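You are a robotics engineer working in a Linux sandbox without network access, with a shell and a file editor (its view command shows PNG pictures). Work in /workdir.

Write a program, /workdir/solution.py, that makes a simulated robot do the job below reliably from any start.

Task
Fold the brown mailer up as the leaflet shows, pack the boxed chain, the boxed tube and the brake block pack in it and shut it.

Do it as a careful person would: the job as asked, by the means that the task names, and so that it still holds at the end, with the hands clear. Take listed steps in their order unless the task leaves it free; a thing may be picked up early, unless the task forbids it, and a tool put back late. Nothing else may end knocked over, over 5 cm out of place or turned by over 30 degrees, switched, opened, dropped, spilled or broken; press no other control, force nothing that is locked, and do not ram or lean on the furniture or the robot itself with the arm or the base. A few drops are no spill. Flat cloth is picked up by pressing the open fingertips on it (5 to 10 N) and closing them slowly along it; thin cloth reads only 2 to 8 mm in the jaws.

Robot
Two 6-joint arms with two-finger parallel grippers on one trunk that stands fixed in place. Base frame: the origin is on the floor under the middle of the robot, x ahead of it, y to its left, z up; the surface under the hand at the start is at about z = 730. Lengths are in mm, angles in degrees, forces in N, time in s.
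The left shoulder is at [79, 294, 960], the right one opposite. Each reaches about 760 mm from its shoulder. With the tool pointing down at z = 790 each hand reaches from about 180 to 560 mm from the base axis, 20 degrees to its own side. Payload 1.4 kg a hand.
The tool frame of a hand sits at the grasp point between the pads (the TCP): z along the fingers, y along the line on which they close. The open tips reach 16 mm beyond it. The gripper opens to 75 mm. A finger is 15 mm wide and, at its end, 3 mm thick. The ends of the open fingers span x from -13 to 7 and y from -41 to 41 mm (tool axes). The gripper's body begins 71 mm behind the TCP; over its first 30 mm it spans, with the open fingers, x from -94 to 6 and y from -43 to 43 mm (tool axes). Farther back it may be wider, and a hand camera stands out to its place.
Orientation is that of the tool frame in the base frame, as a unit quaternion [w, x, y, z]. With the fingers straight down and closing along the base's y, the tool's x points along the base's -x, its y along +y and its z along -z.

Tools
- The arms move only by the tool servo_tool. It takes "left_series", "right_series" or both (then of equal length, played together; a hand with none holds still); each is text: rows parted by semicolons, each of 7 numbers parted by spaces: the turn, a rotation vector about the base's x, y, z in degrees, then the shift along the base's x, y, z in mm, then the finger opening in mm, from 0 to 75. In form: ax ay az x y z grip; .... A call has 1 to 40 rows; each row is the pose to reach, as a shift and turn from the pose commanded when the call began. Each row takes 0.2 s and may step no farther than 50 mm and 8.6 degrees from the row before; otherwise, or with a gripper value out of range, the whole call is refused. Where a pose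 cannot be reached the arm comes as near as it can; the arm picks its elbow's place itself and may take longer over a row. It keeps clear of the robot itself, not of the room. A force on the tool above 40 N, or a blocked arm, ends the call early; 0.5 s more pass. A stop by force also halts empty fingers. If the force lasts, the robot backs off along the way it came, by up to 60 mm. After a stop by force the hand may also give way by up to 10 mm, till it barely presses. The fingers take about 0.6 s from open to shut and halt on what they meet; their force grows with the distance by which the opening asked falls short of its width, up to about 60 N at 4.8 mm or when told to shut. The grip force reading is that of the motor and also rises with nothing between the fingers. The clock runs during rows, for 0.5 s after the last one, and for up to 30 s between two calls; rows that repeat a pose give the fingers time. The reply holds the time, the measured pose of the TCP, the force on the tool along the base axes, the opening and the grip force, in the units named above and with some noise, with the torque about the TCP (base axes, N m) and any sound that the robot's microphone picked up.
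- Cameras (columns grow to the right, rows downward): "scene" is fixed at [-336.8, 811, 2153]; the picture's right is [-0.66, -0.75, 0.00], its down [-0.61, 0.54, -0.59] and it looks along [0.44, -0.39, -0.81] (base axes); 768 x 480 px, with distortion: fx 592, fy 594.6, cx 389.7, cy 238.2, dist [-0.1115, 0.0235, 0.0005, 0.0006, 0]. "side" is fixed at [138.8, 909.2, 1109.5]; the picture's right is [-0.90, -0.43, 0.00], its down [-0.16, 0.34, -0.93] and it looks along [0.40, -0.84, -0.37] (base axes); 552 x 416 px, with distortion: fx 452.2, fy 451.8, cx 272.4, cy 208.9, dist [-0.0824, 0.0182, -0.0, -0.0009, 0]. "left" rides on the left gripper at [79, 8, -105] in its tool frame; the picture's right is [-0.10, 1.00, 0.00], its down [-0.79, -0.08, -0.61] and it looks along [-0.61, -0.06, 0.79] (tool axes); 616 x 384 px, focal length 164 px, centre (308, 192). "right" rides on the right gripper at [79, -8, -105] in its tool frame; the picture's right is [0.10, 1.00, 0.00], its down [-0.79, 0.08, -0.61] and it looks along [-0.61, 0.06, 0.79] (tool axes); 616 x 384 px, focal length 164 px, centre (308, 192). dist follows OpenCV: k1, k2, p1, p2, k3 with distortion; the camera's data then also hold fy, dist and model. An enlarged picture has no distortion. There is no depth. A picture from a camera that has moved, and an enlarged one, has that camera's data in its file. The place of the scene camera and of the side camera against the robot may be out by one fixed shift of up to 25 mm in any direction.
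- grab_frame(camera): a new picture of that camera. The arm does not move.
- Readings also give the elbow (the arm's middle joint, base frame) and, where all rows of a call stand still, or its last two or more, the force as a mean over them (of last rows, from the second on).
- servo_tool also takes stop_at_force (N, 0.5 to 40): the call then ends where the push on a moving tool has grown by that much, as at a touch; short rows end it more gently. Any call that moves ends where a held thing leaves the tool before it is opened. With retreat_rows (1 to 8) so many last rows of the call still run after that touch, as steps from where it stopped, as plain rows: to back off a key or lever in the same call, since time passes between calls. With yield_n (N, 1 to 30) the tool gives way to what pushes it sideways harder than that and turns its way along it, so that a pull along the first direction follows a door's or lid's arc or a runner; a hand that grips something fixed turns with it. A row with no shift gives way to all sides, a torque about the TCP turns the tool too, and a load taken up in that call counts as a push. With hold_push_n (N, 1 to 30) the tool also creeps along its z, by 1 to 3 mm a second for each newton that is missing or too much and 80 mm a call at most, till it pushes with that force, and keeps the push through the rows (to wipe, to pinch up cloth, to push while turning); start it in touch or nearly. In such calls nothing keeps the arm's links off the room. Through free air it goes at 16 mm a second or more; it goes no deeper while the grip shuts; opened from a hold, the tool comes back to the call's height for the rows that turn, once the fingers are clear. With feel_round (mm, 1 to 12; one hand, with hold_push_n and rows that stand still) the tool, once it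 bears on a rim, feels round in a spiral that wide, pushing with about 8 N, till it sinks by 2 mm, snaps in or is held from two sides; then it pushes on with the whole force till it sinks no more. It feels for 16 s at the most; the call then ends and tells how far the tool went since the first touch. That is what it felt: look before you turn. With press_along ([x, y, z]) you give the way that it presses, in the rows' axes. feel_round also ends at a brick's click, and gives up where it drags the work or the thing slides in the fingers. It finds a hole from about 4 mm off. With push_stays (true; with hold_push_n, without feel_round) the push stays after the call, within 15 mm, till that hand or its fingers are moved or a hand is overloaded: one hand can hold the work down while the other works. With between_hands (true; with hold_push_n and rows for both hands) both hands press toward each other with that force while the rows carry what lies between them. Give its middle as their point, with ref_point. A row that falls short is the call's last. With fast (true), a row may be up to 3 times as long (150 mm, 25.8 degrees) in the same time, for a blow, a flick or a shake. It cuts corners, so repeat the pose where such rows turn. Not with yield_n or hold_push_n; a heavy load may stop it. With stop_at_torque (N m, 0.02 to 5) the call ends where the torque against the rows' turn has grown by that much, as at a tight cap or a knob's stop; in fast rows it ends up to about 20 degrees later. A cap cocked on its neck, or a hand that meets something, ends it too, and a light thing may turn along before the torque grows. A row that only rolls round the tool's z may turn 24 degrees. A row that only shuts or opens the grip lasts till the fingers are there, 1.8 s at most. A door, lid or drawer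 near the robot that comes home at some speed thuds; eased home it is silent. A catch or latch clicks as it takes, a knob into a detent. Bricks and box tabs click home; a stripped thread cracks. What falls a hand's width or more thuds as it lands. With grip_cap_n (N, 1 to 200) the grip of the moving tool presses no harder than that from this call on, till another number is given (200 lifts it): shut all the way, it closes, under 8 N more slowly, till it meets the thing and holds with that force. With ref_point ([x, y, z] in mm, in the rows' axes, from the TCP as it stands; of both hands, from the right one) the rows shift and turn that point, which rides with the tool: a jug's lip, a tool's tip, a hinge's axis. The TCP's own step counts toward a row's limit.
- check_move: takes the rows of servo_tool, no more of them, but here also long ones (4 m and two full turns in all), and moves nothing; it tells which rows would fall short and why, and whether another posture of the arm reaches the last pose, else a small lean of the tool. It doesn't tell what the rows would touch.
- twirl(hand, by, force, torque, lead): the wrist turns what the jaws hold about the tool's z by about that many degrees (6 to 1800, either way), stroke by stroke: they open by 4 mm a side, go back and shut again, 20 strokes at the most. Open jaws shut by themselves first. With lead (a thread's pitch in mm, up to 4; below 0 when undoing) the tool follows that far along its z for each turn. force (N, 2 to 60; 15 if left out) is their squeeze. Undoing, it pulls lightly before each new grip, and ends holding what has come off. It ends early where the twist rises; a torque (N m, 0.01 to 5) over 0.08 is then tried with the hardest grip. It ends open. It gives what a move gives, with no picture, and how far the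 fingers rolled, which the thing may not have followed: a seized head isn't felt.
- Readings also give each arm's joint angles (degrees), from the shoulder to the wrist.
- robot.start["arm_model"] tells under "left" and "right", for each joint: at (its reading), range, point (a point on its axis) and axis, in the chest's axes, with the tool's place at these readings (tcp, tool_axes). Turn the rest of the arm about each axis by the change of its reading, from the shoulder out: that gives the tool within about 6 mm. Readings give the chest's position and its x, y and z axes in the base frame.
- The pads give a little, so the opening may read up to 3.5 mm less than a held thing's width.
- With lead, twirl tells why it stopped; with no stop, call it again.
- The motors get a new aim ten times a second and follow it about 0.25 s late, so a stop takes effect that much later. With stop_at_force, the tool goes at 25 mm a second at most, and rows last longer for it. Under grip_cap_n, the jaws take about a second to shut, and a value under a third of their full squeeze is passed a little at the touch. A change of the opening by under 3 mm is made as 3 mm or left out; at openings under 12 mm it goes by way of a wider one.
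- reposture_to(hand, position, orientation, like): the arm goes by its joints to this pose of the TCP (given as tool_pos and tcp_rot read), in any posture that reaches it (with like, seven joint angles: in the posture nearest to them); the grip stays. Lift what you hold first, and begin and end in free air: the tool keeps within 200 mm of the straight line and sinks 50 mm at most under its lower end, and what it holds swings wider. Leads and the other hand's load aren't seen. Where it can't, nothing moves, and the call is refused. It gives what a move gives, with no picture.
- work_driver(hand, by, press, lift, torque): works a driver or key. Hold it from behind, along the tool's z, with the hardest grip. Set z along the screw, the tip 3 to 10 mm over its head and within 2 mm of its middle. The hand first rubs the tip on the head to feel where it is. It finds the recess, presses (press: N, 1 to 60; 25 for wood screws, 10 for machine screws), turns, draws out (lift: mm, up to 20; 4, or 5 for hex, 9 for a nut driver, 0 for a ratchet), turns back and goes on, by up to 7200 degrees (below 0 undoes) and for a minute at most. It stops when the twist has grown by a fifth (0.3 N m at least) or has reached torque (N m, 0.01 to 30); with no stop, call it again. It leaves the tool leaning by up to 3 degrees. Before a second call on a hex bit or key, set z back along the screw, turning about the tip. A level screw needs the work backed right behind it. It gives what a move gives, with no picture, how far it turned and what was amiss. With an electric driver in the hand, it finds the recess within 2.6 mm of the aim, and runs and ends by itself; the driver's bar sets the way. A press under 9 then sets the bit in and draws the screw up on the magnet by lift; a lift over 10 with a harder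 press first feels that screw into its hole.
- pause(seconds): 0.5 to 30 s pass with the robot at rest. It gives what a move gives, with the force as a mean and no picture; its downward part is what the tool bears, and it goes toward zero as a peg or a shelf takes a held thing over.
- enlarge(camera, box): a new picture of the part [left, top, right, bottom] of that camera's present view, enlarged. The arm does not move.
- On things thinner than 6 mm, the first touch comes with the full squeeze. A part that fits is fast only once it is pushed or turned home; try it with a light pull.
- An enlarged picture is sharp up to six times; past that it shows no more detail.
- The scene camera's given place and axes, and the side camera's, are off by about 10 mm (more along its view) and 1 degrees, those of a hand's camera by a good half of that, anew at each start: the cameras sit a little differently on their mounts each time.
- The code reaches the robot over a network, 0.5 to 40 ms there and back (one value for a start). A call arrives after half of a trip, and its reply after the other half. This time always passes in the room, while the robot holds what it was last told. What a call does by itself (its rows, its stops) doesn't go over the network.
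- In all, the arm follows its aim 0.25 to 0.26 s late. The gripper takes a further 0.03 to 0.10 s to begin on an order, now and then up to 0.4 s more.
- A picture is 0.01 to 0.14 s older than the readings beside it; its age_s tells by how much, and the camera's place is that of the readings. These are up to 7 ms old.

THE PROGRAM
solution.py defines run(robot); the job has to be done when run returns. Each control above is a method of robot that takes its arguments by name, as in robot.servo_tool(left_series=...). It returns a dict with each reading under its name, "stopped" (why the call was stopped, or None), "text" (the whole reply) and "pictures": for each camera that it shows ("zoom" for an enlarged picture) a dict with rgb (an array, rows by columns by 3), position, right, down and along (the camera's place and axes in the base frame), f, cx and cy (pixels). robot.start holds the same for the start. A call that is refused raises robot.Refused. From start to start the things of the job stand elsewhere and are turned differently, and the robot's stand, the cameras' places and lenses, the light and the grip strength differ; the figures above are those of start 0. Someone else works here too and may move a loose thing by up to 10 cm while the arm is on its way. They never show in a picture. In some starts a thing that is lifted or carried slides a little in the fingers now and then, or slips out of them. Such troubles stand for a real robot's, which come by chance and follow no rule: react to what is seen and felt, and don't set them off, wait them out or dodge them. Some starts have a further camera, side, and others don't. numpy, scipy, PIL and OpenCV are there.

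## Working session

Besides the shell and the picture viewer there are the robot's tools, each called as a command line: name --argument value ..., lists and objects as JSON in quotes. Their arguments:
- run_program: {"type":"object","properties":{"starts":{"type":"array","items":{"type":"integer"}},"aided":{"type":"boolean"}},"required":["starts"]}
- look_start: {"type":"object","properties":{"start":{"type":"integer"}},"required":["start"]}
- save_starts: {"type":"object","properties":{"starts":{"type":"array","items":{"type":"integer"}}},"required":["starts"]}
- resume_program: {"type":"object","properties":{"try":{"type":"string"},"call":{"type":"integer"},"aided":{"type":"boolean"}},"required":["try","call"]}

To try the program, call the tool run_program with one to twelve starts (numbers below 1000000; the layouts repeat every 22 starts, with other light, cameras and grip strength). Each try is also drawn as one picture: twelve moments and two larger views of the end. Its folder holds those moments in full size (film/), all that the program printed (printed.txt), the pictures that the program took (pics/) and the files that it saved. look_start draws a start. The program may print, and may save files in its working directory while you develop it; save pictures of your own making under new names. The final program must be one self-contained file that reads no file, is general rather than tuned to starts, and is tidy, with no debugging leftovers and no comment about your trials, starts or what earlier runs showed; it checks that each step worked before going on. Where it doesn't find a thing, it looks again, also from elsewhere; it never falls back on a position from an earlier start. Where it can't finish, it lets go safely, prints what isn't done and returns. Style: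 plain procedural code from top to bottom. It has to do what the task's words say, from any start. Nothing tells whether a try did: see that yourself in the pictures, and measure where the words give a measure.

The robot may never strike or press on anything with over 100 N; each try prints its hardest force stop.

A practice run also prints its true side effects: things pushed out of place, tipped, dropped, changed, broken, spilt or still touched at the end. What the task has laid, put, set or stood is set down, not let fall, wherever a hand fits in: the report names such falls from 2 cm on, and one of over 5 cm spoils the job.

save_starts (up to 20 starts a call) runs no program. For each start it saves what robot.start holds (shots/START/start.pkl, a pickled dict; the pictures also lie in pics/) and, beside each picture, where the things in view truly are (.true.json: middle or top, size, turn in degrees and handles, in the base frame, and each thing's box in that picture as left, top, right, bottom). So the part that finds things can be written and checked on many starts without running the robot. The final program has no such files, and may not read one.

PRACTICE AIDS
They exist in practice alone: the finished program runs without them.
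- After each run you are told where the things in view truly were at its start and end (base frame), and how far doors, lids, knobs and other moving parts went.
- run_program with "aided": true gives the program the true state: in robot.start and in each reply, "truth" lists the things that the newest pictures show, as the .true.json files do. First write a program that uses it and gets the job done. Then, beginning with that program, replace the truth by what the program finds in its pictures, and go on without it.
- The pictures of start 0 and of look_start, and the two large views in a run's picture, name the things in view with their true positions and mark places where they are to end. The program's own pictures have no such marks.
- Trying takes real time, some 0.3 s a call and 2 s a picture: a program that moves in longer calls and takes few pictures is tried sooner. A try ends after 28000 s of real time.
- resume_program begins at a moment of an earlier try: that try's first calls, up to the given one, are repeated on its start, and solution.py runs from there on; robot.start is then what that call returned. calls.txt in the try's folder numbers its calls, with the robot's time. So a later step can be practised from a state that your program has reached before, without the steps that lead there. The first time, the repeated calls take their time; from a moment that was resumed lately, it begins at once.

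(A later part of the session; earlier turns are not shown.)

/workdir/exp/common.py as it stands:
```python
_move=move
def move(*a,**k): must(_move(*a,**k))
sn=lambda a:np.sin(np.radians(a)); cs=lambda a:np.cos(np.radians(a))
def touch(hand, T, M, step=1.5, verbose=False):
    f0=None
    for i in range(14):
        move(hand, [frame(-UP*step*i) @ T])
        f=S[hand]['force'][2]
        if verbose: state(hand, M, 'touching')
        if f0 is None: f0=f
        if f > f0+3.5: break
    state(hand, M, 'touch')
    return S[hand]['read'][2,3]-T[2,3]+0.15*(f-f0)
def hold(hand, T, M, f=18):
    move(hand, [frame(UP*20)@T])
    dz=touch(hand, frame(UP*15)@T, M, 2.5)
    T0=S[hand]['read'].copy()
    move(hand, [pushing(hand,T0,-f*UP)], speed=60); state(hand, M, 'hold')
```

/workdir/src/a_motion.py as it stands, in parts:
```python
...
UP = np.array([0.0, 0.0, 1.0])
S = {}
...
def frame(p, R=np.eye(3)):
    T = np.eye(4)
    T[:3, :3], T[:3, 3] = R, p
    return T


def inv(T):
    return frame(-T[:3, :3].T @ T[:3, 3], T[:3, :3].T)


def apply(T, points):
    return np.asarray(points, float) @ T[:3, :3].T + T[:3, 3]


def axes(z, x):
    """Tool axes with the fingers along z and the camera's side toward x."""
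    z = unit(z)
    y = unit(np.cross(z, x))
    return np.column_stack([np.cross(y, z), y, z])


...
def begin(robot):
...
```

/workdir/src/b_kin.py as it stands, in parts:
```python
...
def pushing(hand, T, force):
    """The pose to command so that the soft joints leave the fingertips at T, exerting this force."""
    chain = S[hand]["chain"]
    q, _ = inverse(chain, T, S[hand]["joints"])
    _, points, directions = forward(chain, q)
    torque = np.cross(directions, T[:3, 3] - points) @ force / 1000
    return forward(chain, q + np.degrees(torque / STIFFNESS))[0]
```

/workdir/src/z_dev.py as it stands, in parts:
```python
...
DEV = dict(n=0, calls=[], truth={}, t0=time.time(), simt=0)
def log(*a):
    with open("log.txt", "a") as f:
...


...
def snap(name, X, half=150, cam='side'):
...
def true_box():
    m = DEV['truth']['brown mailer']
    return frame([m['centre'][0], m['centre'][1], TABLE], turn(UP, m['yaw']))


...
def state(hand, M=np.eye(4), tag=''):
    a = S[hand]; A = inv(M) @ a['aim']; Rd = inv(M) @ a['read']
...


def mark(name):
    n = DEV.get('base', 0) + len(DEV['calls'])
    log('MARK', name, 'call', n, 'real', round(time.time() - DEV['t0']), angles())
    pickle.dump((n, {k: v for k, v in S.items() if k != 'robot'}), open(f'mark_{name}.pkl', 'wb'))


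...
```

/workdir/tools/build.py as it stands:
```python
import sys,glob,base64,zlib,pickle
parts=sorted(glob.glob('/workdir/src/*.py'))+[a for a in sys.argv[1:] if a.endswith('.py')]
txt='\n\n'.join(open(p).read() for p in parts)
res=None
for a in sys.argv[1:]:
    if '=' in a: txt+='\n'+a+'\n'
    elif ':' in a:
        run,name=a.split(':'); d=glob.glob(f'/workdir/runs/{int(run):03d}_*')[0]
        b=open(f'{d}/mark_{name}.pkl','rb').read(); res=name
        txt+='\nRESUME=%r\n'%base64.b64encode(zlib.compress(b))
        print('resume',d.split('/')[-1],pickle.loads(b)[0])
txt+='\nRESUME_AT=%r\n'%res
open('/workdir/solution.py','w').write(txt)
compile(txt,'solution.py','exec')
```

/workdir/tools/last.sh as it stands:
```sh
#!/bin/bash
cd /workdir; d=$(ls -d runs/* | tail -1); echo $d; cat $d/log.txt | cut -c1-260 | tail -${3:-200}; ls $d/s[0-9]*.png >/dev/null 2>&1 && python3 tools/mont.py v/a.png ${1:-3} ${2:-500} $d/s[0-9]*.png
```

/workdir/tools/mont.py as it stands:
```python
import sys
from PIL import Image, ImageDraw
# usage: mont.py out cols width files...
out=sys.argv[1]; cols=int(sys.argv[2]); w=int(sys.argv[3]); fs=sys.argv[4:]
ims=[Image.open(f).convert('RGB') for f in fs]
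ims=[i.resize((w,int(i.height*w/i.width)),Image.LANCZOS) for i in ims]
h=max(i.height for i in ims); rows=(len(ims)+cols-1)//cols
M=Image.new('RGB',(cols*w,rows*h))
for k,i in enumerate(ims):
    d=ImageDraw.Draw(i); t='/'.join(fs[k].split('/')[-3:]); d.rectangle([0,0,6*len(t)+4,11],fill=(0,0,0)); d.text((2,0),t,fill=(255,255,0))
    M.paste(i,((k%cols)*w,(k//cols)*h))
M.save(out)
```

```bash
cd /workdir; cat >> exp/common.py <<'EOF'
def handsnap(hand, name, box=(208,110,408,235)):
    z = S['robot'].enlarge(camera=hand, box=list(box))
    Image.fromarray(z['pictures']['zoom']['rgb']).save(f"s{DEV['n']:02d}_{name}.png"); DEV['n'] += 1
def feel(hand, T, depth=16):
    move(hand,[frame(8*UP)@T, T], speed=60)
    why=_move(hand,[frame(-depth*UP)@T], speed=5, stop_at_force=5)
    assert why
    return S[hand]['read']
EOF
cat > exp/e4.py <<'EOF'
def main(robot):
    begin(robot)
    M = true_box()
    # camera toward -u ; tool y = z cross x
    def H(p,a,which,w):   # finger 'which' (+1: toward +v) at p, hand's top leaning toward +v by a
        R=axes((0,-sn(a),-cs(a)),(-1,0,0)); s=np.sign(R[1,1])*which
        return M@frame(p,R)@frame([0,-s*w/2,0])
    def tip(which):
        T=inv(M)@S['left']['read']; return apply(T,[0,np.sign(T[1,1])*which*S['left']['width']/2,0])
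    u=-35
    move('left',[H([u,-127,60],6,-1,75)],grip=75)
    feel('left',H([u,-127,7],-1,-1,75)); zA=tip(-1)[2]; state('left',M,f'A {tip(-1)} {tip(1)}')
    handsnap('left','A')
    feel('left',H([u,-127,7],-7,-1,75)); zA=tip(-1)[2]; state('left',M,f'A {tip(-1)} {tip(1)}')
    feel('left',H([u,-52,10],2,1,75)); zB=tip(1)[2]; state('left',M,f'B {tip(-1)} {tip(1)}')
    a0=-np.degrees((zB-zA)/78)+0.3
    log('a0',a0)
    B=[u,-52,zB]
    move('left',[frame(3*UP)@H(B,a0,1,75)],speed=30)
    move('left',[pushing('left',H(B,a0,1,75),-15*UP)],speed=15); state('left',M,f'press {tip(-1)} {tip(1)}')
    handsnap('left','press')
    move('left',[],grip=0,rest=8,grip_cap_n=12); state('left',M,f'shut {tip(-1)} {tip(1)}'); log(DEV['last']['left_grasp_force'])
    handsnap('left','shut')
    w=S['left']['width']; B=tip(1); B[2]=zB
    for a in (5,10,20,30):
        move('left',[pushing('left',H(B,a0+b,1,w),-15*UP) for b in (a-5,a-2.5,a)],speed=30); state('left',M,f'{a} {tip(-1)} {tip(1)}')
    handsnap('left','up')
    snap('up', apply(M,[0,-60,30]), 120, 'side')
    mark('up')
    move('left',[],grip=75,rest=3); state('left',M,'open')
    move('left',[frame(60*UP)@S['left']['aim']]); state('left',M,'away')
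    mark('away')
EOF
python3 tools/build.py exp/common.py exp/e4.py
```

```text
(no output)
```

run_program --starts '[16]' --aided true

```text
start 16: the program ran to its end; ended at 25 s after 12 calls; force stops 1, the hardest at 40 N; side effects: spares mailer front is still touched; picture: runs/015_start16/film.png
truly, at the start (base frame, mm): brown mailer middle [445.0, 162.0, 731.0], turned -106.0 degrees; boxed chain middle [477.0, -334.0, 749.0], turned -146.0 degrees; brown mailer inside top [449.0, 161.0, 733.0], turned -106.0 degrees; boxed tube middle [521.0, -403.0, 755.0], turned -149.0 degrees; brake block pack middle [436.0, -270.0, 748.0], turned -147.0 degrees; bicycle spares board middle [478.0, -335.0, 734.0], turned -147.0 degrees; brown mailer right front ear middle [327.0, 70.0, 731.0], turned to -0.0 degrees (shut 90.0, open 0.0); brown mailer front wall middle [360.0, 187.0, 731.0], turned to 0.0 degrees (shut 90.0, open 0.0); brown mailer right inner wall middle [391.0, -26.0, 731.0], turned to 0.0 degrees (shut 90.0, open 0.0); brown mailer right outer wall middle [410.0, 38.0, 731.0], turned to -0.0 degrees (shut 90.0, open 0.0); brown mailer right wall top middle [400.0, 6.0, 731.0], turned to 0.0 degrees (shut 90.0, open 0.0); brown mailer right back ear middle [497.0, 21.0, 731.0], turned to 0.0 degrees (shut 90.0, open 0.0); brown mailer left front ear middle [394.0, 303.0, 731.0], turned to -0.0 degrees (shut 90.0, open 0.0); brown mailer back wall middle [532.0, 137.0, 731.0], turned to -0.0 degrees (shut 90.0, open 0.0); brown mailer left outer wall middle [481.0, 286.0, 731.0], turned to -0.0 degrees (shut 90.0, open 0.0); brown mailer right lid wing middle [587.0, 8.0, 731.0], turned to 0.0 degrees (shut 90.0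, open 0.0)
truly, at the end (base frame, mm): brown mailer middle [444.0, 162.0, 732.0], turned -106.0 degrees; boxed chain middle [477.0, -334.0, 749.0], turned -146.0 degrees; brown mailer inside top [448.0, 161.0, 733.0], turned -106.0 degrees; boxed tube middle [521.0, -403.0, 755.0], turned -149.0 degrees; brake block pack middle [436.0, -270.0, 748.0], turned -147.0 degrees; brown mailer front wall middle [358.0, 187.0, 731.0], turned to -0.0 degrees (shut 90.0, open 0.0); brown mailer left front ear middle [392.0, 303.0, 732.0], turned to 0.0 degrees (shut 90.0, open 0.0); brown mailer left outer wall middle [479.0, 286.0, 732.0], turned to 0.0 degrees (shut 90.0, open 0.0); brown mailer left wall top middle [489.0, 319.0, 732.0], turned to -0.0 degrees (shut 90.0, open 0.0); brown mailer right front ear middle [326.0, 70.0, 732.0], turned to 0.0 degrees (shut 90.0, open 0.0); brown mailer back wall middle [530.0, 138.0, 732.0], turned to 0.0 degrees (shut 90.0, open 0.0); brown mailer left inner wall middle [498.0, 351.0, 732.0], turned to -0.0 degrees (shut 90.0, open 0.0); brown mailer right outer wall middle [409.0, 38.0, 732.0], turned to 0.0 degrees (shut 90.0, open 0.0); brown mailer left back ear middle [562.0, 255.0, 732.0], turned to 0.0 degrees (shut 90.0, open 0.0); brown mailer right wall top middle [399.0, 6.0, 732.0], turned to -0.0 degrees (shut 90.0, open 0.0); brown mailer right back ear middle [496.0, 22.0, 732.0], turned to 0.0 degrees (shut 90.0, open 0.0)
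truly, parts that move: brown mailer right front ear turns from 90 (shut) to 0 (open) degrees: -0 at the start, -0 to -0 on the way, 0 at the end; brown mailer front wall turns from 90 (shut) to 0 (open) degrees: 0 at the start, 0 to 0 on the way, -0 at the end; brown mailer right inner wall turns from 90 (shut) to 0 (open) degrees: 0 at the start, 0 to 0 on the way, 0 at the end; brown mailer right outer wall turns from 90 (shut) to 0 (open) degrees: -0 at the start, -0 to -0 on the way, 0 at the end; brown mailer right wall top turns from 90 (shut) to 0 (open) degrees: 0 at the start, 0 to 0 on the way, -0 at the end; brown mailer right back ear turns from 90 (shut) to 0 (open) degrees: 0 at the start, 0 to 0 on the way, 0 at the end; brown mailer left front ear turns from 90 (shut) to 0 (open) degrees: -0 at the start, -0 to -0 on the way, 0 at the end; brown mailer back wall turns from 90 (shut) to 0 (open) degrees: -0 at the start, -0 to -0 on the way, 0 at the end
```

```bash
/workdir/tools/last.sh 3 500
```

```text
runs/015_start16
[3 7s] STOPPED stopped in row 11 (left hand): the force on the tool changed by as much as was asked; the commanded pose now lies on the row's line, as far along as the tool got
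[3 7s] A [ -34.9 -128.     1.9] [-34.9 -53.1   2.9] l aim [-34.9 -90.5   2.4] read [-34.9 -90.5   2.4] F [0.9 1.1 1.9] w 74.9 M445,162,731,-106,t0 
[6 12s] STOPPED stopped in row 13 (left hand): the force on the tool changed by as much as was asked; the commanded pose now lies on the row's line, as far along as the tool got
[6 12s] A [ -34.4 -126.2   -1.6] [-34.2 -51.8   7.3] l aim [-34.3 -89.    2.8] read [-34.3 -89.    2.8] F [ 0.  -4.5  2.9] w 75.0 M445,162,732,-106,t0 
[8 16s] STOPPED stopped in row 12 (left hand): the force on the tool changed by as much as was asked; the commanded pose now lies on the row's line, as far along as the tool got
[8 16s] B [ -36.4 -127.3    4.7] [-36.8 -52.4   2.7] l aim [-36.6 -89.9   3.7] read [-36.6 -89.9   3.7] F [1.6 2.7 1.4] w 74.9 M445,162,731,-106,t0 
[8 16s] a0 -2.886223684510328
[10 18s] press [ -34.8 -132.6   -1.1] [-35.  -57.8   0.9] l aim [ -25.  -100.4   -7.2] read [-34.9 -95.2  -0.1] F [ 0.1 -1.4 18.7] w 74.8 M445,162,732,-106,t0 
[12 25s] STOPPED stopped in row 5 (left hand): the force on the tool passed its limit at 40 N (the readings are from after the stop); the commanded pose is now the measured one
[12 25s]   File "solution.py", line 313, in main
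    move('left',[],grip=0,rest=8,grip_cap_n=12); state('left',M,f'shut {tip(-1)} {tip(1)}'); log(DEV['last']['left_grasp_force'])
  File "solution.py", line 265, in move
    def move(*a,**k): must(_move(*a,**k))
  File "solution.py", line 249, in must
    if why: raise RuntimeError(why)
RuntimeError: stopped in row 5 (left hand): the force on the tool passed its limit at 40 N (the readings are from after the stop); the commanded pose is now the measured one
[12 25s] real time 29.78108048439026
```

View /workdir/v/a.png

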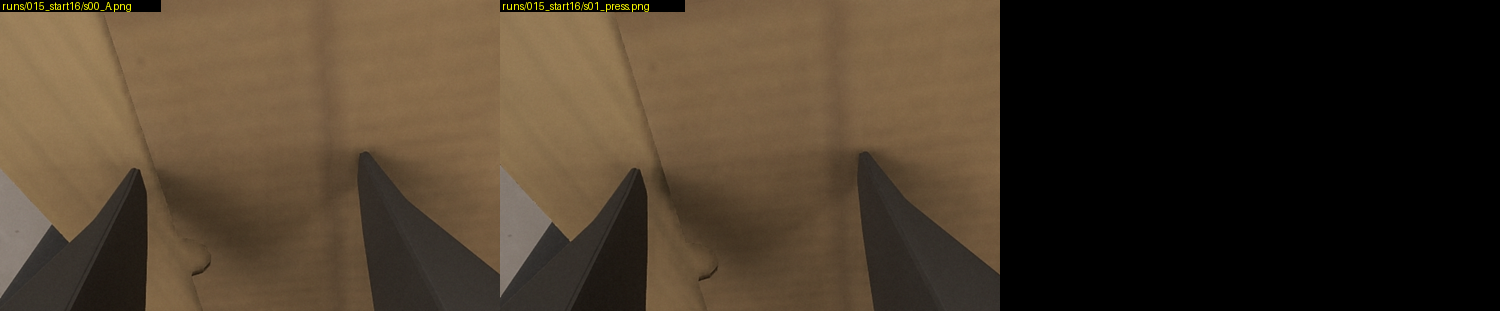

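```bash
cd /workdir; ls; cat src/a_motion.py
```

```text
exp
pics
runs
shots
solution.py
src
start0
tools
v
import numpy as np
import cv2
from scipy.optimize import least_squares
from scipy.spatial.transform import Rotation

HANDS = ("left", "right")
TABLE = 730.0
TIP = np.array([0.0, 0.0, 16.0])
UP = np.array([0.0, 0.0, 1.0])
S = {}


def vec(*a):
    return np.array(a, float)


def unit(a):
    return np.asarray(a, float) / np.linalg.norm(a)


def turn(axis, degrees):
    return Rotation.from_rotvec(unit(axis) * np.radians(degrees)).as_matrix()


def rotvec(R):
    return np.degrees(Rotation.from_matrix(R).as_rotvec())


def from_rotvec(degrees):
    return Rotation.from_rotvec(np.radians(degrees)).as_matrix()


def frame(p, R=np.eye(3)):
    T = np.eye(4)
    T[:3, :3], T[:3, 3] = R, p
    return T


def inv(T):
    return frame(-T[:3, :3].T @ T[:3, 3], T[:3, :3].T)


def apply(T, points):
    return np.asarray(points, float) @ T[:3, :3].T + T[:3, 3]


def axes(z, x):
    """Tool axes with the fingers along z and the camera's side toward x."""
    z = unit(z)
    y = unit(np.cross(z, x))
    return np.column_stack([np.cross(y, z), y, z])


def between(A, B, s):
    R = from_rotvec(s * rotvec(B[:3, :3] @ A[:3, :3].T)) @ A[:3, :3]
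    return frame(A[:3, 3] + s * (B[:3, 3] - A[:3, 3]), R)


def note(reply):
    """Keep the newest readings. All poses are those of the point between the fingertips."""
    for hand in HANDS:
        if hand + "_tool_pos" in reply:
            w, x, y, z = reply[hand + "_tcp_rot"]
            R = Rotation.from_quat([x, y, z, w]).as_matrix()
            arm = S[hand]
            arm["read"] = frame(reply[hand + "_tool_pos"], R) @ frame(TIP)
            arm["force"] = np.array(reply[hand + "_force"], float)
            arm["width"] = reply[hand + "_width"]
            arm["joints"] = np.delete(reply[hand + "_joint angles"], 2)
    return reply


def begin(robot):
    S.clear()
    S.update(robot=robot, left={}, right={})
    note(robot.start)
    for hand in HANDS:
        S[hand].update(aim=S[hand]["read"].copy(), grip=S[hand]["width"])
        S[hand]["chain"] = arm_chain(robot.start["arm_model"][hand], np.array(robot.start["chest position"]))


def play(rows, **options):
    """Send rows of (pose, opening) for one hand or both; tells why the arm stopped, if it did."""
    count = len(next(iter(rows.values())))
    for first in range(0, count, 40):
        series = {}
        for hand, poses in rows.items():
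            start = S[hand]["aim"] @ frame(-TIP)
            lines = []
            for T, grip in poses[first:first + 40]:
                tcp = T @ frame(-TIP)
                numbers = [*rotvec(tcp[:3, :3] @ start[:3, :3].T), *(tcp[:3, 3] - start[:3, 3]), grip]
                lines.append(" ".join(f"{n:.2f}" for n in numbers))
            series[hand + "_series"] = ";".join(lines)
        reply = note(S["robot"].servo_tool(**series, **options))
        why = reply["stopped"] or next((reply[key] for key in reply if "out of reach" in key), None)
        for hand, poses in rows.items():
            T, grip = poses[first:first + 40][-1]
            S[hand].update(aim=S[hand]["read"].copy() if why else T, grip=grip)
        if why:
            return why
    return None


def rows_through(hand, poses, speed, grip=None, rest=0):
    grip = S[hand]["grip"] if grip is None else grip
    rows, A = [], S[hand]["aim"]
    for B in poses:
        way = np.linalg.norm(B[:3, 3] - A[:3, 3]) / (0.2 * speed)
        swing = np.linalg.norm(rotvec(B[:3, :3] @ A[:3, :3].T)) / 8.3
        n = max(1, int(np.ceil(max(way, swing) - 1e-6)))
        rows += [(between(A, B, (i + 1) / n), grip) for i in range(n)]
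        A = B
    return rows + [(A, grip)] * rest


def move(hand, poses, speed=150, grip=None, rest=0, **options):
    return play({hand: rows_through(hand, poses, speed, grip, rest)}, **options)
```

```bash
cd /workdir; cat src/b_kin.py src/z_dev.py exp/common.py exp/e4.py tools/build.py tools/last.sh
```

```text
def arm_chain(model, chest):
    keep = [0, 1, 3, 4, 5, 6]
    chain = {key: np.array(model[key], float)[keep] for key in ("at", "range", "point", "axis")}
    chain["point"] = chain["point"] + chest
    R = Rotation.from_matrix(np.array(model["tool_axes"], float).T).as_matrix()
    chain["tip"] = frame(np.array(model["tcp"]) + chest, R) @ frame(TIP)
    chain["cross"] = [np.cross(np.eye(3), unit(a)) for a in chain["axis"]]
    return chain


def forward(chain, q):
    """The fingertips' pose at joint angles q, with each joint's point and axis."""
    R, p = np.eye(3), np.zeros(3)
    points, directions = [], []
    for K, point, axis, a in zip(chain["cross"], chain["point"], chain["axis"], np.radians(q - chain["at"])):
        points.append(R @ point + p)
        directions.append(R @ axis)
        R = R @ (np.eye(3) + np.sin(a) * K + (1 - np.cos(a)) * K @ K)
        p = points[-1] - R @ point
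    return frame(p, R) @ chain["tip"], np.array(points), np.array(directions)


def inverse(chain, goal, q):
    """Joint angles near q for a pose, and the degrees left to the nearest joint end (below 0: out of reach)."""
    q = np.array(q, float)
    for _ in range(40):
        T, points, directions = forward(chain, q)
        error = np.r_[goal[:3, 3] - T[:3, 3], 200 * np.radians(rotvec(goal[:3, :3] @ T[:3, :3].T))]
        if np.linalg.norm(error) < 0.02:
            return q, min(np.min(q - chain["range"][:, 0]), np.min(chain["range"][:, 1] - q))
        J = np.vstack([np.cross(directions, T[:3, 3] - points).T, 200 * directions.T])
        step = np.degrees(np.linalg.solve(J.T @ J + 60 * np.eye(6), J.T @ error))
        q += step * min(1.0, 25 / np.abs(step).max())
    return q, -50.0 - np.linalg.norm(error)


STIFFNESS = np.array([300.0, 300.0, 300.0, 12.0, 11.0, 10.0])


def pushing(hand, T, force):
    """The pose to command so that the soft joints leave the fingertips at T, exerting this force."""
    chain = S[hand]["chain"]
    q, _ = inverse(chain, T, S[hand]["joints"])
    _, points, directions = forward(chain, q)
    torque = np.cross(directions, T[:3, 3] - points) @ force / 1000
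    return forward(chain, q + np.degrees(torque / STIFFNESS))[0]


# ---------------------------------------------------------------- dev helpers
import pickle, time, traceback
from PIL import Image
np.set_printoptions(precision=1, suppress=True, linewidth=200)
DEV = dict(n=0, calls=[], truth={}, t0=time.time(), simt=0)


def log(*a):
    with open("log.txt", "a") as f:
        print(f"[{DEV.get('base', 0) + len(DEV['calls'])} {DEV['simt']:.0f}s]", *a, file=f)


class Spy:
    def __init__(self, robot):
        self.r = robot; self.start = robot.start; self.Refused = robot.Refused
        self.keep("start", {}, robot.start); DEV['calls'].clear()
        DEV['cams'] = dict(robot.start.get('pictures', {}))
    def keep(self, name, kw, r):
        for t in r.get("truth", []): DEV["truth"][t["name"].replace("brown mailer ", "")] = dict(t, call=len(DEV['calls']) + 1)
        DEV['simt'] = r.get('time', DEV['simt'])
        DEV['last'] = r
        DEV["calls"].append((name, kw, {k: (v if k != "pictures" else {c: {a: b for a, b in p.items() if a != 'rgb'} for c, p in v.items()}) for k, v in r.items()}))
        if r.get('stopped'): log('STOPPED', r['stopped'])
        for k in r:
            if not (k.startswith(('left_', 'right_', 'chest')) or 'joints allow' in k or k in ('stopped', 'text', 'time', 'truth', 'pictures', 'taken', 'arm_model', 'stops so far') or k.startswith('stopped in')) and name not in ('check_move', 'enlarge'): log('NOTE', k, r[k])
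    def __getattr__(self, name):
        def call(**kw):
            r = getattr(self.r, name)(**kw); self.keep(name, kw, r); return r
        return call


def dev_proj(p, X):
    d = np.array(X) - p['position']
    x = d @ p['right'] / (d @ p['along']); y = d @ p['down'] / (d @ p['along'])
    k = p.get('dist', [0] * 5); r2 = x * x + y * y; s = 1 + k[0] * r2 + k[1] * r2 * r2
    return np.array([p['cx'] + p['f'] * x * s, p['cy'] + p.get('fy', p['f']) * y * s]), d @ p['along']


def snap(name, X, half=150, cam='side'):
    if cam not in DEV['cams']:
        DEV['cams'][cam] = S['robot'].grab_frame(camera=cam)['pictures'][cam]
    p = DEV['cams'][cam]; c, d = dev_proj(p, X); H, W = p['rgb'].shape[:2]
    h = min(half * p['f'] / d, H / 2 - 1); w = h * W / H
    c = np.clip(c, [w, h], [W - w, H - h])
    z = S['robot'].enlarge(camera=cam, box=[int(c[0] - w), int(c[1] - h), int(c[0] + w), int(c[1] + h)])
    Image.fromarray(z['pictures']['zoom']['rgb']).save(f"s{DEV['n']:02d}_{name}.png"); DEV['n'] += 1


def true_box():
    m = DEV['truth']['brown mailer']
    return frame([m['centre'][0], m['centre'][1], TABLE], turn(UP, m['yaw']))


def angles():
    n = len(DEV['calls']); m = DEV['truth'].get('brown mailer')
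    if not m: return ''
    ab = lambda k: ''.join(w[0] for w in k.split()).upper() if k != 'lid' else 'LID'
    return f"M{m['centre'][0]:.0f},{m['centre'][1]:.0f},{m['centre'][2]:.0f},{m['yaw']:.0f},t{m.get('tilt')}{'' if m['call']>=n else '?'} " + ' '.join(f"{ab(k)}={t['now']:.0f}" for k, t in sorted(DEV['truth'].items()) if 'now' in t and t['call'] >= n and abs(t['now'])>0.5)


def state(hand, M=np.eye(4), tag=''):
    a = S[hand]; A = inv(M) @ a['aim']; Rd = inv(M) @ a['read']
    log(tag, hand[0], 'aim', A[:3, 3], 'read', Rd[:3, 3], 'F', a['force'] @ M[:3, :3], 'w', a['width'], angles())


def mark(name):
    n = DEV.get('base', 0) + len(DEV['calls'])
    log('MARK', name, 'call', n, 'real', round(time.time() - DEV['t0']), angles())
    pickle.dump((n, {k: v for k, v in S.items() if k != 'robot'}), open(f'mark_{name}.pkl', 'wb'))


def resume(robot):
    import base64, zlib
    n, state = pickle.loads(zlib.decompress(base64.b64decode(RESUME)))
    S.clear(); S.update(state); S['robot'] = robot; DEV['base'] = n


def must(why):
    if why: raise RuntimeError(why)


def run(robot):
    spy = Spy(robot)
    try:
        main(spy)
    except Exception:
        log('\n'.join(l for l in traceback.format_exc().splitlines()[3:] if not set(l) <= set(' ~^')))
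    finally:
        pickle.dump(DEV['calls'], open('calls.pkl', 'wb'))
        pickle.dump({k: v for k, v in S.items() if k != 'robot'}, open('S.pkl', 'wb'))
        log('real time', time.time() - DEV['t0'])
_move=move
def move(*a,**k): must(_move(*a,**k))
sn=lambda a:np.sin(np.radians(a)); cs=lambda a:np.cos(np.radians(a))
def touch(hand, T, M, step=1.5, verbose=False):
    f0=None
    for i in range(14):
        move(hand, [frame(-UP*step*i) @ T])
        f=S[hand]['force'][2]
        if verbose: state(hand, M, 'touching')
        if f0 is None: f0=f
        if f > f0+3.5: break
    state(hand, M, 'touch')
    return S[hand]['read'][2,3]-T[2,3]+0.15*(f-f0)
def hold(hand, T, M, f=18):
    move(hand, [frame(UP*20)@T])
    dz=touch(hand, frame(UP*15)@T, M, 2.5)
    T0=S[hand]['read'].copy()
    move(hand, [pushing(hand,T0,-f*UP)], speed=60); state(hand, M, 'hold')
def handsnap(hand, name, box=(208,110,408,235)):
    z = S['robot'].enlarge(camera=hand, box=list(box))
    Image.fromarray(z['pictures']['zoom']['rgb']).save(f"s{DEV['n']:02d}_{name}.png"); DEV['n'] += 1
def feel(hand, T, depth=16):
    move(hand,[frame(8*UP)@T, T], speed=60)
    why=_move(hand,[frame(-depth*UP)@T], speed=5, stop_at_force=5)
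    assert why
    return S[hand]['read']
def main(robot):
    begin(robot)
    M = true_box()
    # camera toward -u ; tool y = z cross x
    def H(p,a,which,w):   # finger 'which' (+1: toward +v) at p, hand's top leaning toward +v by a
        R=axes((0,-sn(a),-cs(a)),(-1,0,0)); s=np.sign(R[1,1])*which
        return M@frame(p,R)@frame([0,-s*w/2,0])
    def tip(which):
        T=inv(M)@S['left']['read']; return apply(T,[0,np.sign(T[1,1])*which*S['left']['width']/2,0])
    u=-35
    move('left',[H([u,-127,60],6,-1,75)],grip=75)
    feel('left',H([u,-127,7],-1,-1,75)); zA=tip(-1)[2]; state('left',M,f'A {tip(-1)} {tip(1)}')
    handsnap('left','A')
    feel('left',H([u,-127,7],-7,-1,75)); zA=tip(-1)[2]; state('left',M,f'A {tip(-1)} {tip(1)}')
    feel('left',H([u,-52,10],2,1,75)); zB=tip(1)[2]; state('left',M,f'B {tip(-1)} {tip(1)}')
    a0=-np.degrees((zB-zA)/78)+0.3
    log('a0',a0)
    B=[u,-52,zB]
    move('left',[frame(3*UP)@H(B,a0,1,75)],speed=30)
    move('left',[pushing('left',H(B,a0,1,75),-15*UP)],speed=15); state('left',M,f'press {tip(-1)} {tip(1)}')
    handsnap('left','press')
    move('left',[],grip=0,rest=8,grip_cap_n=12); state('left',M,f'shut {tip(-1)} {tip(1)}'); log(DEV['last']['left_grasp_force'])
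    handsnap('left','shut')
    w=S['left']['width']; B=tip(1); B[2]=zB
    for a in (5,10,20,30):
        move('left',[pushing('left',H(B,a0+b,1,w),-15*UP) for b in (a-5,a-2.5,a)],speed=30); state('left',M,f'{a} {tip(-1)} {tip(1)}')
    handsnap('left','up')
    snap('up', apply(M,[0,-60,30]), 120, 'side')
    mark('up')
    move('left',[],grip=75,rest=3); state('left',M,'open')
    move('left',[frame(60*UP)@S['left']['aim']]); state('left',M,'away')
    mark('away')
import sys,glob,base64,zlib,pickle
parts=sorted(glob.glob('/workdir/src/*.py'))+[a for a in sys.argv[1:] if a.endswith('.py')]
txt='\n\n'.join(open(p).read() for p in parts)
res=None
for a in sys.argv[1:]:
    if '=' in a: txt+='\n'+a+'\n'
    elif ':' in a:
        run,name=a.split(':'); d=glob.glob(f'/workdir/runs/{int(run):03d}_*')[0]
        b=open(f'{d}/mark_{name}.pkl','rb').read(); res=name
        txt+='\nRESUME=%r\n'%base64.b64encode(zlib.compress(b))
        print('resume',d.split('/')[-1],pickle.loads(b)[0])
txt+='\nRESUME_AT=%r\n'%res
open('/workdir/solution.py','w').write(txt)
compile(txt,'solution.py','exec')
#!/bin/bash
cd /workdir; d=$(ls -d runs/* | tail -1); echo $d; cat $d/log.txt | cut -c1-260 | tail -${3:-200}; ls $d/s[0-9]*.png >/dev/null 2>&1 && python3 tools/mont.py v/a.png ${1:-3} ${2:-500} $d/s[0-9]*.png
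```

View /workdir/start0/pics/000_scene.png

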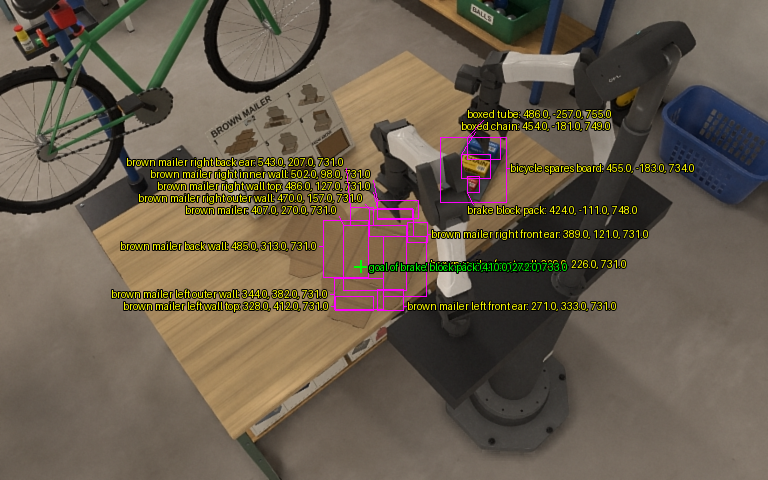

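```bash
cd /workdir; ls runs v; cat runs/015_start16/log.txt | cut -c1-250; cat runs/015_start16/calls.txt | cut -c1-200; cat exp/e2.py
```

```text
runs:
002_start0
003_start0
004_start10
005_start10
006_start10
007_start10
008_start16
009_start16
010_start16
011_start16
012_start16
013_start16
014_start16
015_start16

v:
a.png
[3 7s] STOPPED stopped in row 11 (left hand): the force on the tool changed by as much as was asked; the commanded pose now lies on the row's line, as far along as the tool got
[3 7s] A [ -34.9 -128.     1.9] [-34.9 -53.1   2.9] l aim [-34.9 -90.5   2.4] read [-34.9 -90.5   2.4] F [0.9 1.1 1.9] w 74.9 M445,162,731,-106,t0 
[6 12s] STOPPED stopped in row 13 (left hand): the force on the tool changed by as much as was asked; the commanded pose now lies on the row's line, as far along as the tool got
[6 12s] A [ -34.4 -126.2   -1.6] [-34.2 -51.8   7.3] l aim [-34.3 -89.    2.8] read [-34.3 -89.    2.8] F [ 0.  -4.5  2.9] w 75.0 M445,162,732,-106,t0 
[8 16s] STOPPED stopped in row 12 (left hand): the force on the tool changed by as much as was asked; the commanded pose now lies on the row's line, as far along as the tool got
[8 16s] B [ -36.4 -127.3    4.7] [-36.8 -52.4   2.7] l aim [-36.6 -89.9   3.7] read [-36.6 -89.9   3.7] F [1.6 2.7 1.4] w 74.9 M445,162,731,-106,t0 
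[8 16s] a0 -2.886223684510328
[10 18s] press [ -34.8 -132.6   -1.1] [-35.  -57.8   0.9] l aim [ -25.  -100.4   -7.2] read [-34.9 -95.2  -0.1] F [ 0.1 -1.4 18.7] w 74.8 M445,162,732,-106,t0 
[12 25s] STOPPED stopped in row 5 (left hand): the force on the tool passed its limit at 40 N (the readings are from after the stop); the commanded pose is now the measured one
[12 25s]   File "solution.py", line 313, in main
    move('left',[],grip=0,rest=8,grip_cap_n=12); state('left',M,f'shut {tip(-1)} {tip(1)}'); log(DEV['last']['left_grasp_force'])
  File "solution.py", line 265, in move
    def move(*a,**k): must(_move(*a,**k))
  File "solution.py", line 249, in must
    if why: raise RuntimeError(why)
RuntimeError: stopped in row 5 (left hand): the force on the tool passed its limit at 40 N (the readings are from after the stop); the commanded pose is now the measured one
[12 25s] real time 29.78108048439026
1 3.3 s servo_tool
2 4.8 s servo_tool
3 7.4 s servo_tool
4 7.4 s enlarge
5 8.7 s servo_tool
6 11.7 s servo_tool
7 12.8 s servo_tool
8 15.7 s servo_tool
9 16.4 s servo_tool
10 18.3 s servo_tool
11 18.3 s enlarge
12 24.8 s servo_tool
def main(robot):
    begin(robot)
    M = true_box()
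    def P(p, z=(0,0,-1), x=(0,-1,0)): return M @ frame(p, axes(z, x))
    Q=lambda v,z,a=15: P([-60,v,z],(0,sn(a),-cs(a)),(-1,0,0))
    move('left', [Q(-135,150),Q(-135,10)], grip=0); S['right']['grip']=0
    hold('right', P([50,30,0],(-0.55,0.25,-1),(0,1,0)), M, 25)
    M=true_box()
    z0=6+touch('left', Q(-128,6), M, step=1.5)
    V=M[:3,1]
    move('left', [pushing('left',Q(-123,z0),8*V-6*UP)], speed=60); state('left', M)
    for z in (3,6,9):
        move('left', [pushing('left',Q(-123,z0+z),8*V-6*UP)], speed=5); state('left', M)
    def arc(th,r,off,a=15): return Q(-59-r*cs(th)-off*sn(th), z0+r*sn(th)-off*cs(th),a)
    for th in (10,20,30,40):
        move('left', [pushing('left',arc(th,62,0),(9-th/8)*V)], speed=30); state('left', M, th)
    mark('up')
    assert DEV['truth']['front wall']['now']>3
    move('left', [Q(-128,25)], speed=60); state('left', M, 'rel')
    move('left', [Q(-128,z0+3),Q(-116,z0+3)], speed=30); state('left', M, 'under')
    last=10
    for top in (60,90,90,110,130,150):
        move('left', [arc(th,48,3) for th in np.arange(last,top+1,10)], speed=60); state('left', M, top)
        last=max(10,top-70)
        move('left', [arc(th,48,5) for th in np.arange(top,last-1,-10)], speed=60); state('left', M, 'rel')
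        if top in (90,130): snap(str(top), apply(M,[0,-60,30]), 120, 'side')
    for i in range(2):
        note(robot.pause(seconds=4)); state('left', M)
```

```bash
cd /workdir; python3 -c "
import pickle
c=pickle.load(open('runs/015_start16/calls.pkl','rb'))
n,kw,r=c[-1]
print(kw); print(r['text'][:2500])
"; ls runs/015_start16 runs/015_start16/film; python3 tools/mont.py v/a.png 2 700 runs/015_start16/s0*.png
```

```text
{'left_series': '0.00 0.00 0.00 0.00 0.00 0.00 0.00;0.00 0.00 0.00 0.00 0.00 0.00 0.00;0.00 0.00 0.00 0.00 0.00 0.00 0.00;0.00 0.00 0.00 0.00 0.00 0.00 0.00;0.00 0.00 0.00 0.00 0.00 0.00 0.00;0.00 0.00 0.00 0.00 0.00 0.00 0.00;0.00 0.00 0.00 0.00 0.00 0.00 0.00;0.00 0.00 0.00 0.00 0.00 0.00 0.00', 'grip_cap_n': 12}
time: 24.8
left_tool_pos: [366.0, 218.7, 747.2]
left_tcp_rot: [0.015, 0.799, 0.601, 0.007]
left_force: [2.4, -1.9, 4.7]
left_mean force: [-0.36, -0.14, 17.17]
left_torque: [0.0, 0.07, 0.04]
left_width: 0.0
left_grasp_force: 0.1
left_joint angles: [22.7, 30.9, 0.0, 124.9, 22.3, 89.8, -83.4]
left_elbow: [203.2, 239.8, 1187.1]
right_tool_pos: [350.3, -253.6, 943.9]
right_tcp_rot: [0.004, -0.005, 1.0, 0.003]
right_force: [-0.5, 0.1, -0.5]
right_mean force: [0.03, -0.14, 0.03]
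right_torque: [0.04, -0.01, -0.02]
right_width: 75.0
right_grasp_force: 0.1
right_joint angles: [7.8, 14.3, 0.0, 96.6, 68.6, 89.7, 7.3]
right_elbow: [143.9, -288.0, 1216.0]
left joints allow a turn about the tool's z of: [30.0, -210.0]
chest position: [-0.0, -0.2, 960.1]
chest axes: [[1.0, 0.0, 0.0001], [0.0, 1.0, 0.0001], [-0.0001, -0.0001, 1.0]]
stops so far: 1, the hardest at 40 N
stopped in row 5 (left hand): the force on the tool passed its limit at 40 N (the readings are from after the stop); the commanded pose is now the measured one
runs/015_start16:
S.pkl
calls.pkl
calls.txt
film
film.png
log.txt
pics
printed.txt
s00_A.png
s01_press.png
solution.py

runs/015_start16/film:
00_0s.png
01_0s.png
02_7s.png
03_7s.png
04_13s.png
05_13s.png
06_18s.png
07_18s.png
08_25s.png
09_25s.png
10_25s.png
11_25s.png
```

View /workdir/v/a.png

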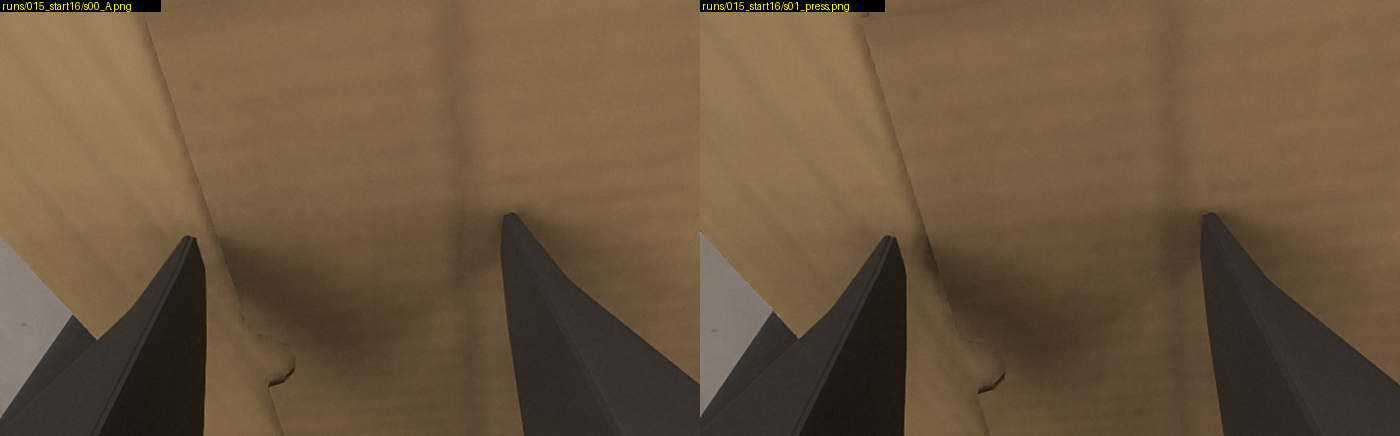

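```bash
cd /workdir; cat > exp/e5.py <<'EOF'
def main(robot):
    begin(robot)
    M = true_box()
    def H(p,a,which,w):   # finger 'which' (+1: toward +v) at p, hand's top leaning toward +v by a
        R=axes((0,-sn(a),-cs(a)),(-1,0,0)); s=np.sign(R[1,1])*which
        return M@frame(p,R)@frame([0,-s*w/2,0])
    def tip(which):
        T=inv(M)@S['left']['read']; return apply(T,[0,np.sign(T[1,1])*which*S['left']['width']/2,0])
    def st(t): state('left',M,f'{t} {tip(-1)} {tip(1)} g{DEV["last"].get("left_grasp_force")} T{np.array(DEV["last"].get("left_torque",[0,0,0]))@M[:3,:3]*1000}')
    u=-35
    move('left',[H([u,-127,60],0,-1,75)],grip=75)
    a0=-5.5; zB=2.8
    B=[u,-52,zB]
    move('left',[frame(6*UP)@H(B,a0,1,75)],speed=60); st('above')
    move('left',[pushing('left',H(B,a0,1,75),-15*UP)],speed=15); st('press')
    handsnap('left','press')
    for w in (70,66,62,58):
        move('left',[],grip=w,rest=1); st(w)
    handsnap('left','shut')
    w=S['left']['width']; B=tip(1); B[2]=zB
    for a in (5,10,20,30):
        move('left',[pushing('left',H(B,a0+b,1,w),-15*UP) for b in (a-5,a-2.5,a)],speed=30); st(a)
    handsnap('left','up')
    snap('up', apply(M,[0,-60,30]), 120, 'side')
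    mark('up')
    move('left',[],grip=75,rest=3); st('open')
    move('left',[frame(60*UP)@S['left']['aim']]); st('away')
    mark('away')
EOF
python3 tools/build.py exp/common.py exp/e5.py
```

```text
(no output)
```

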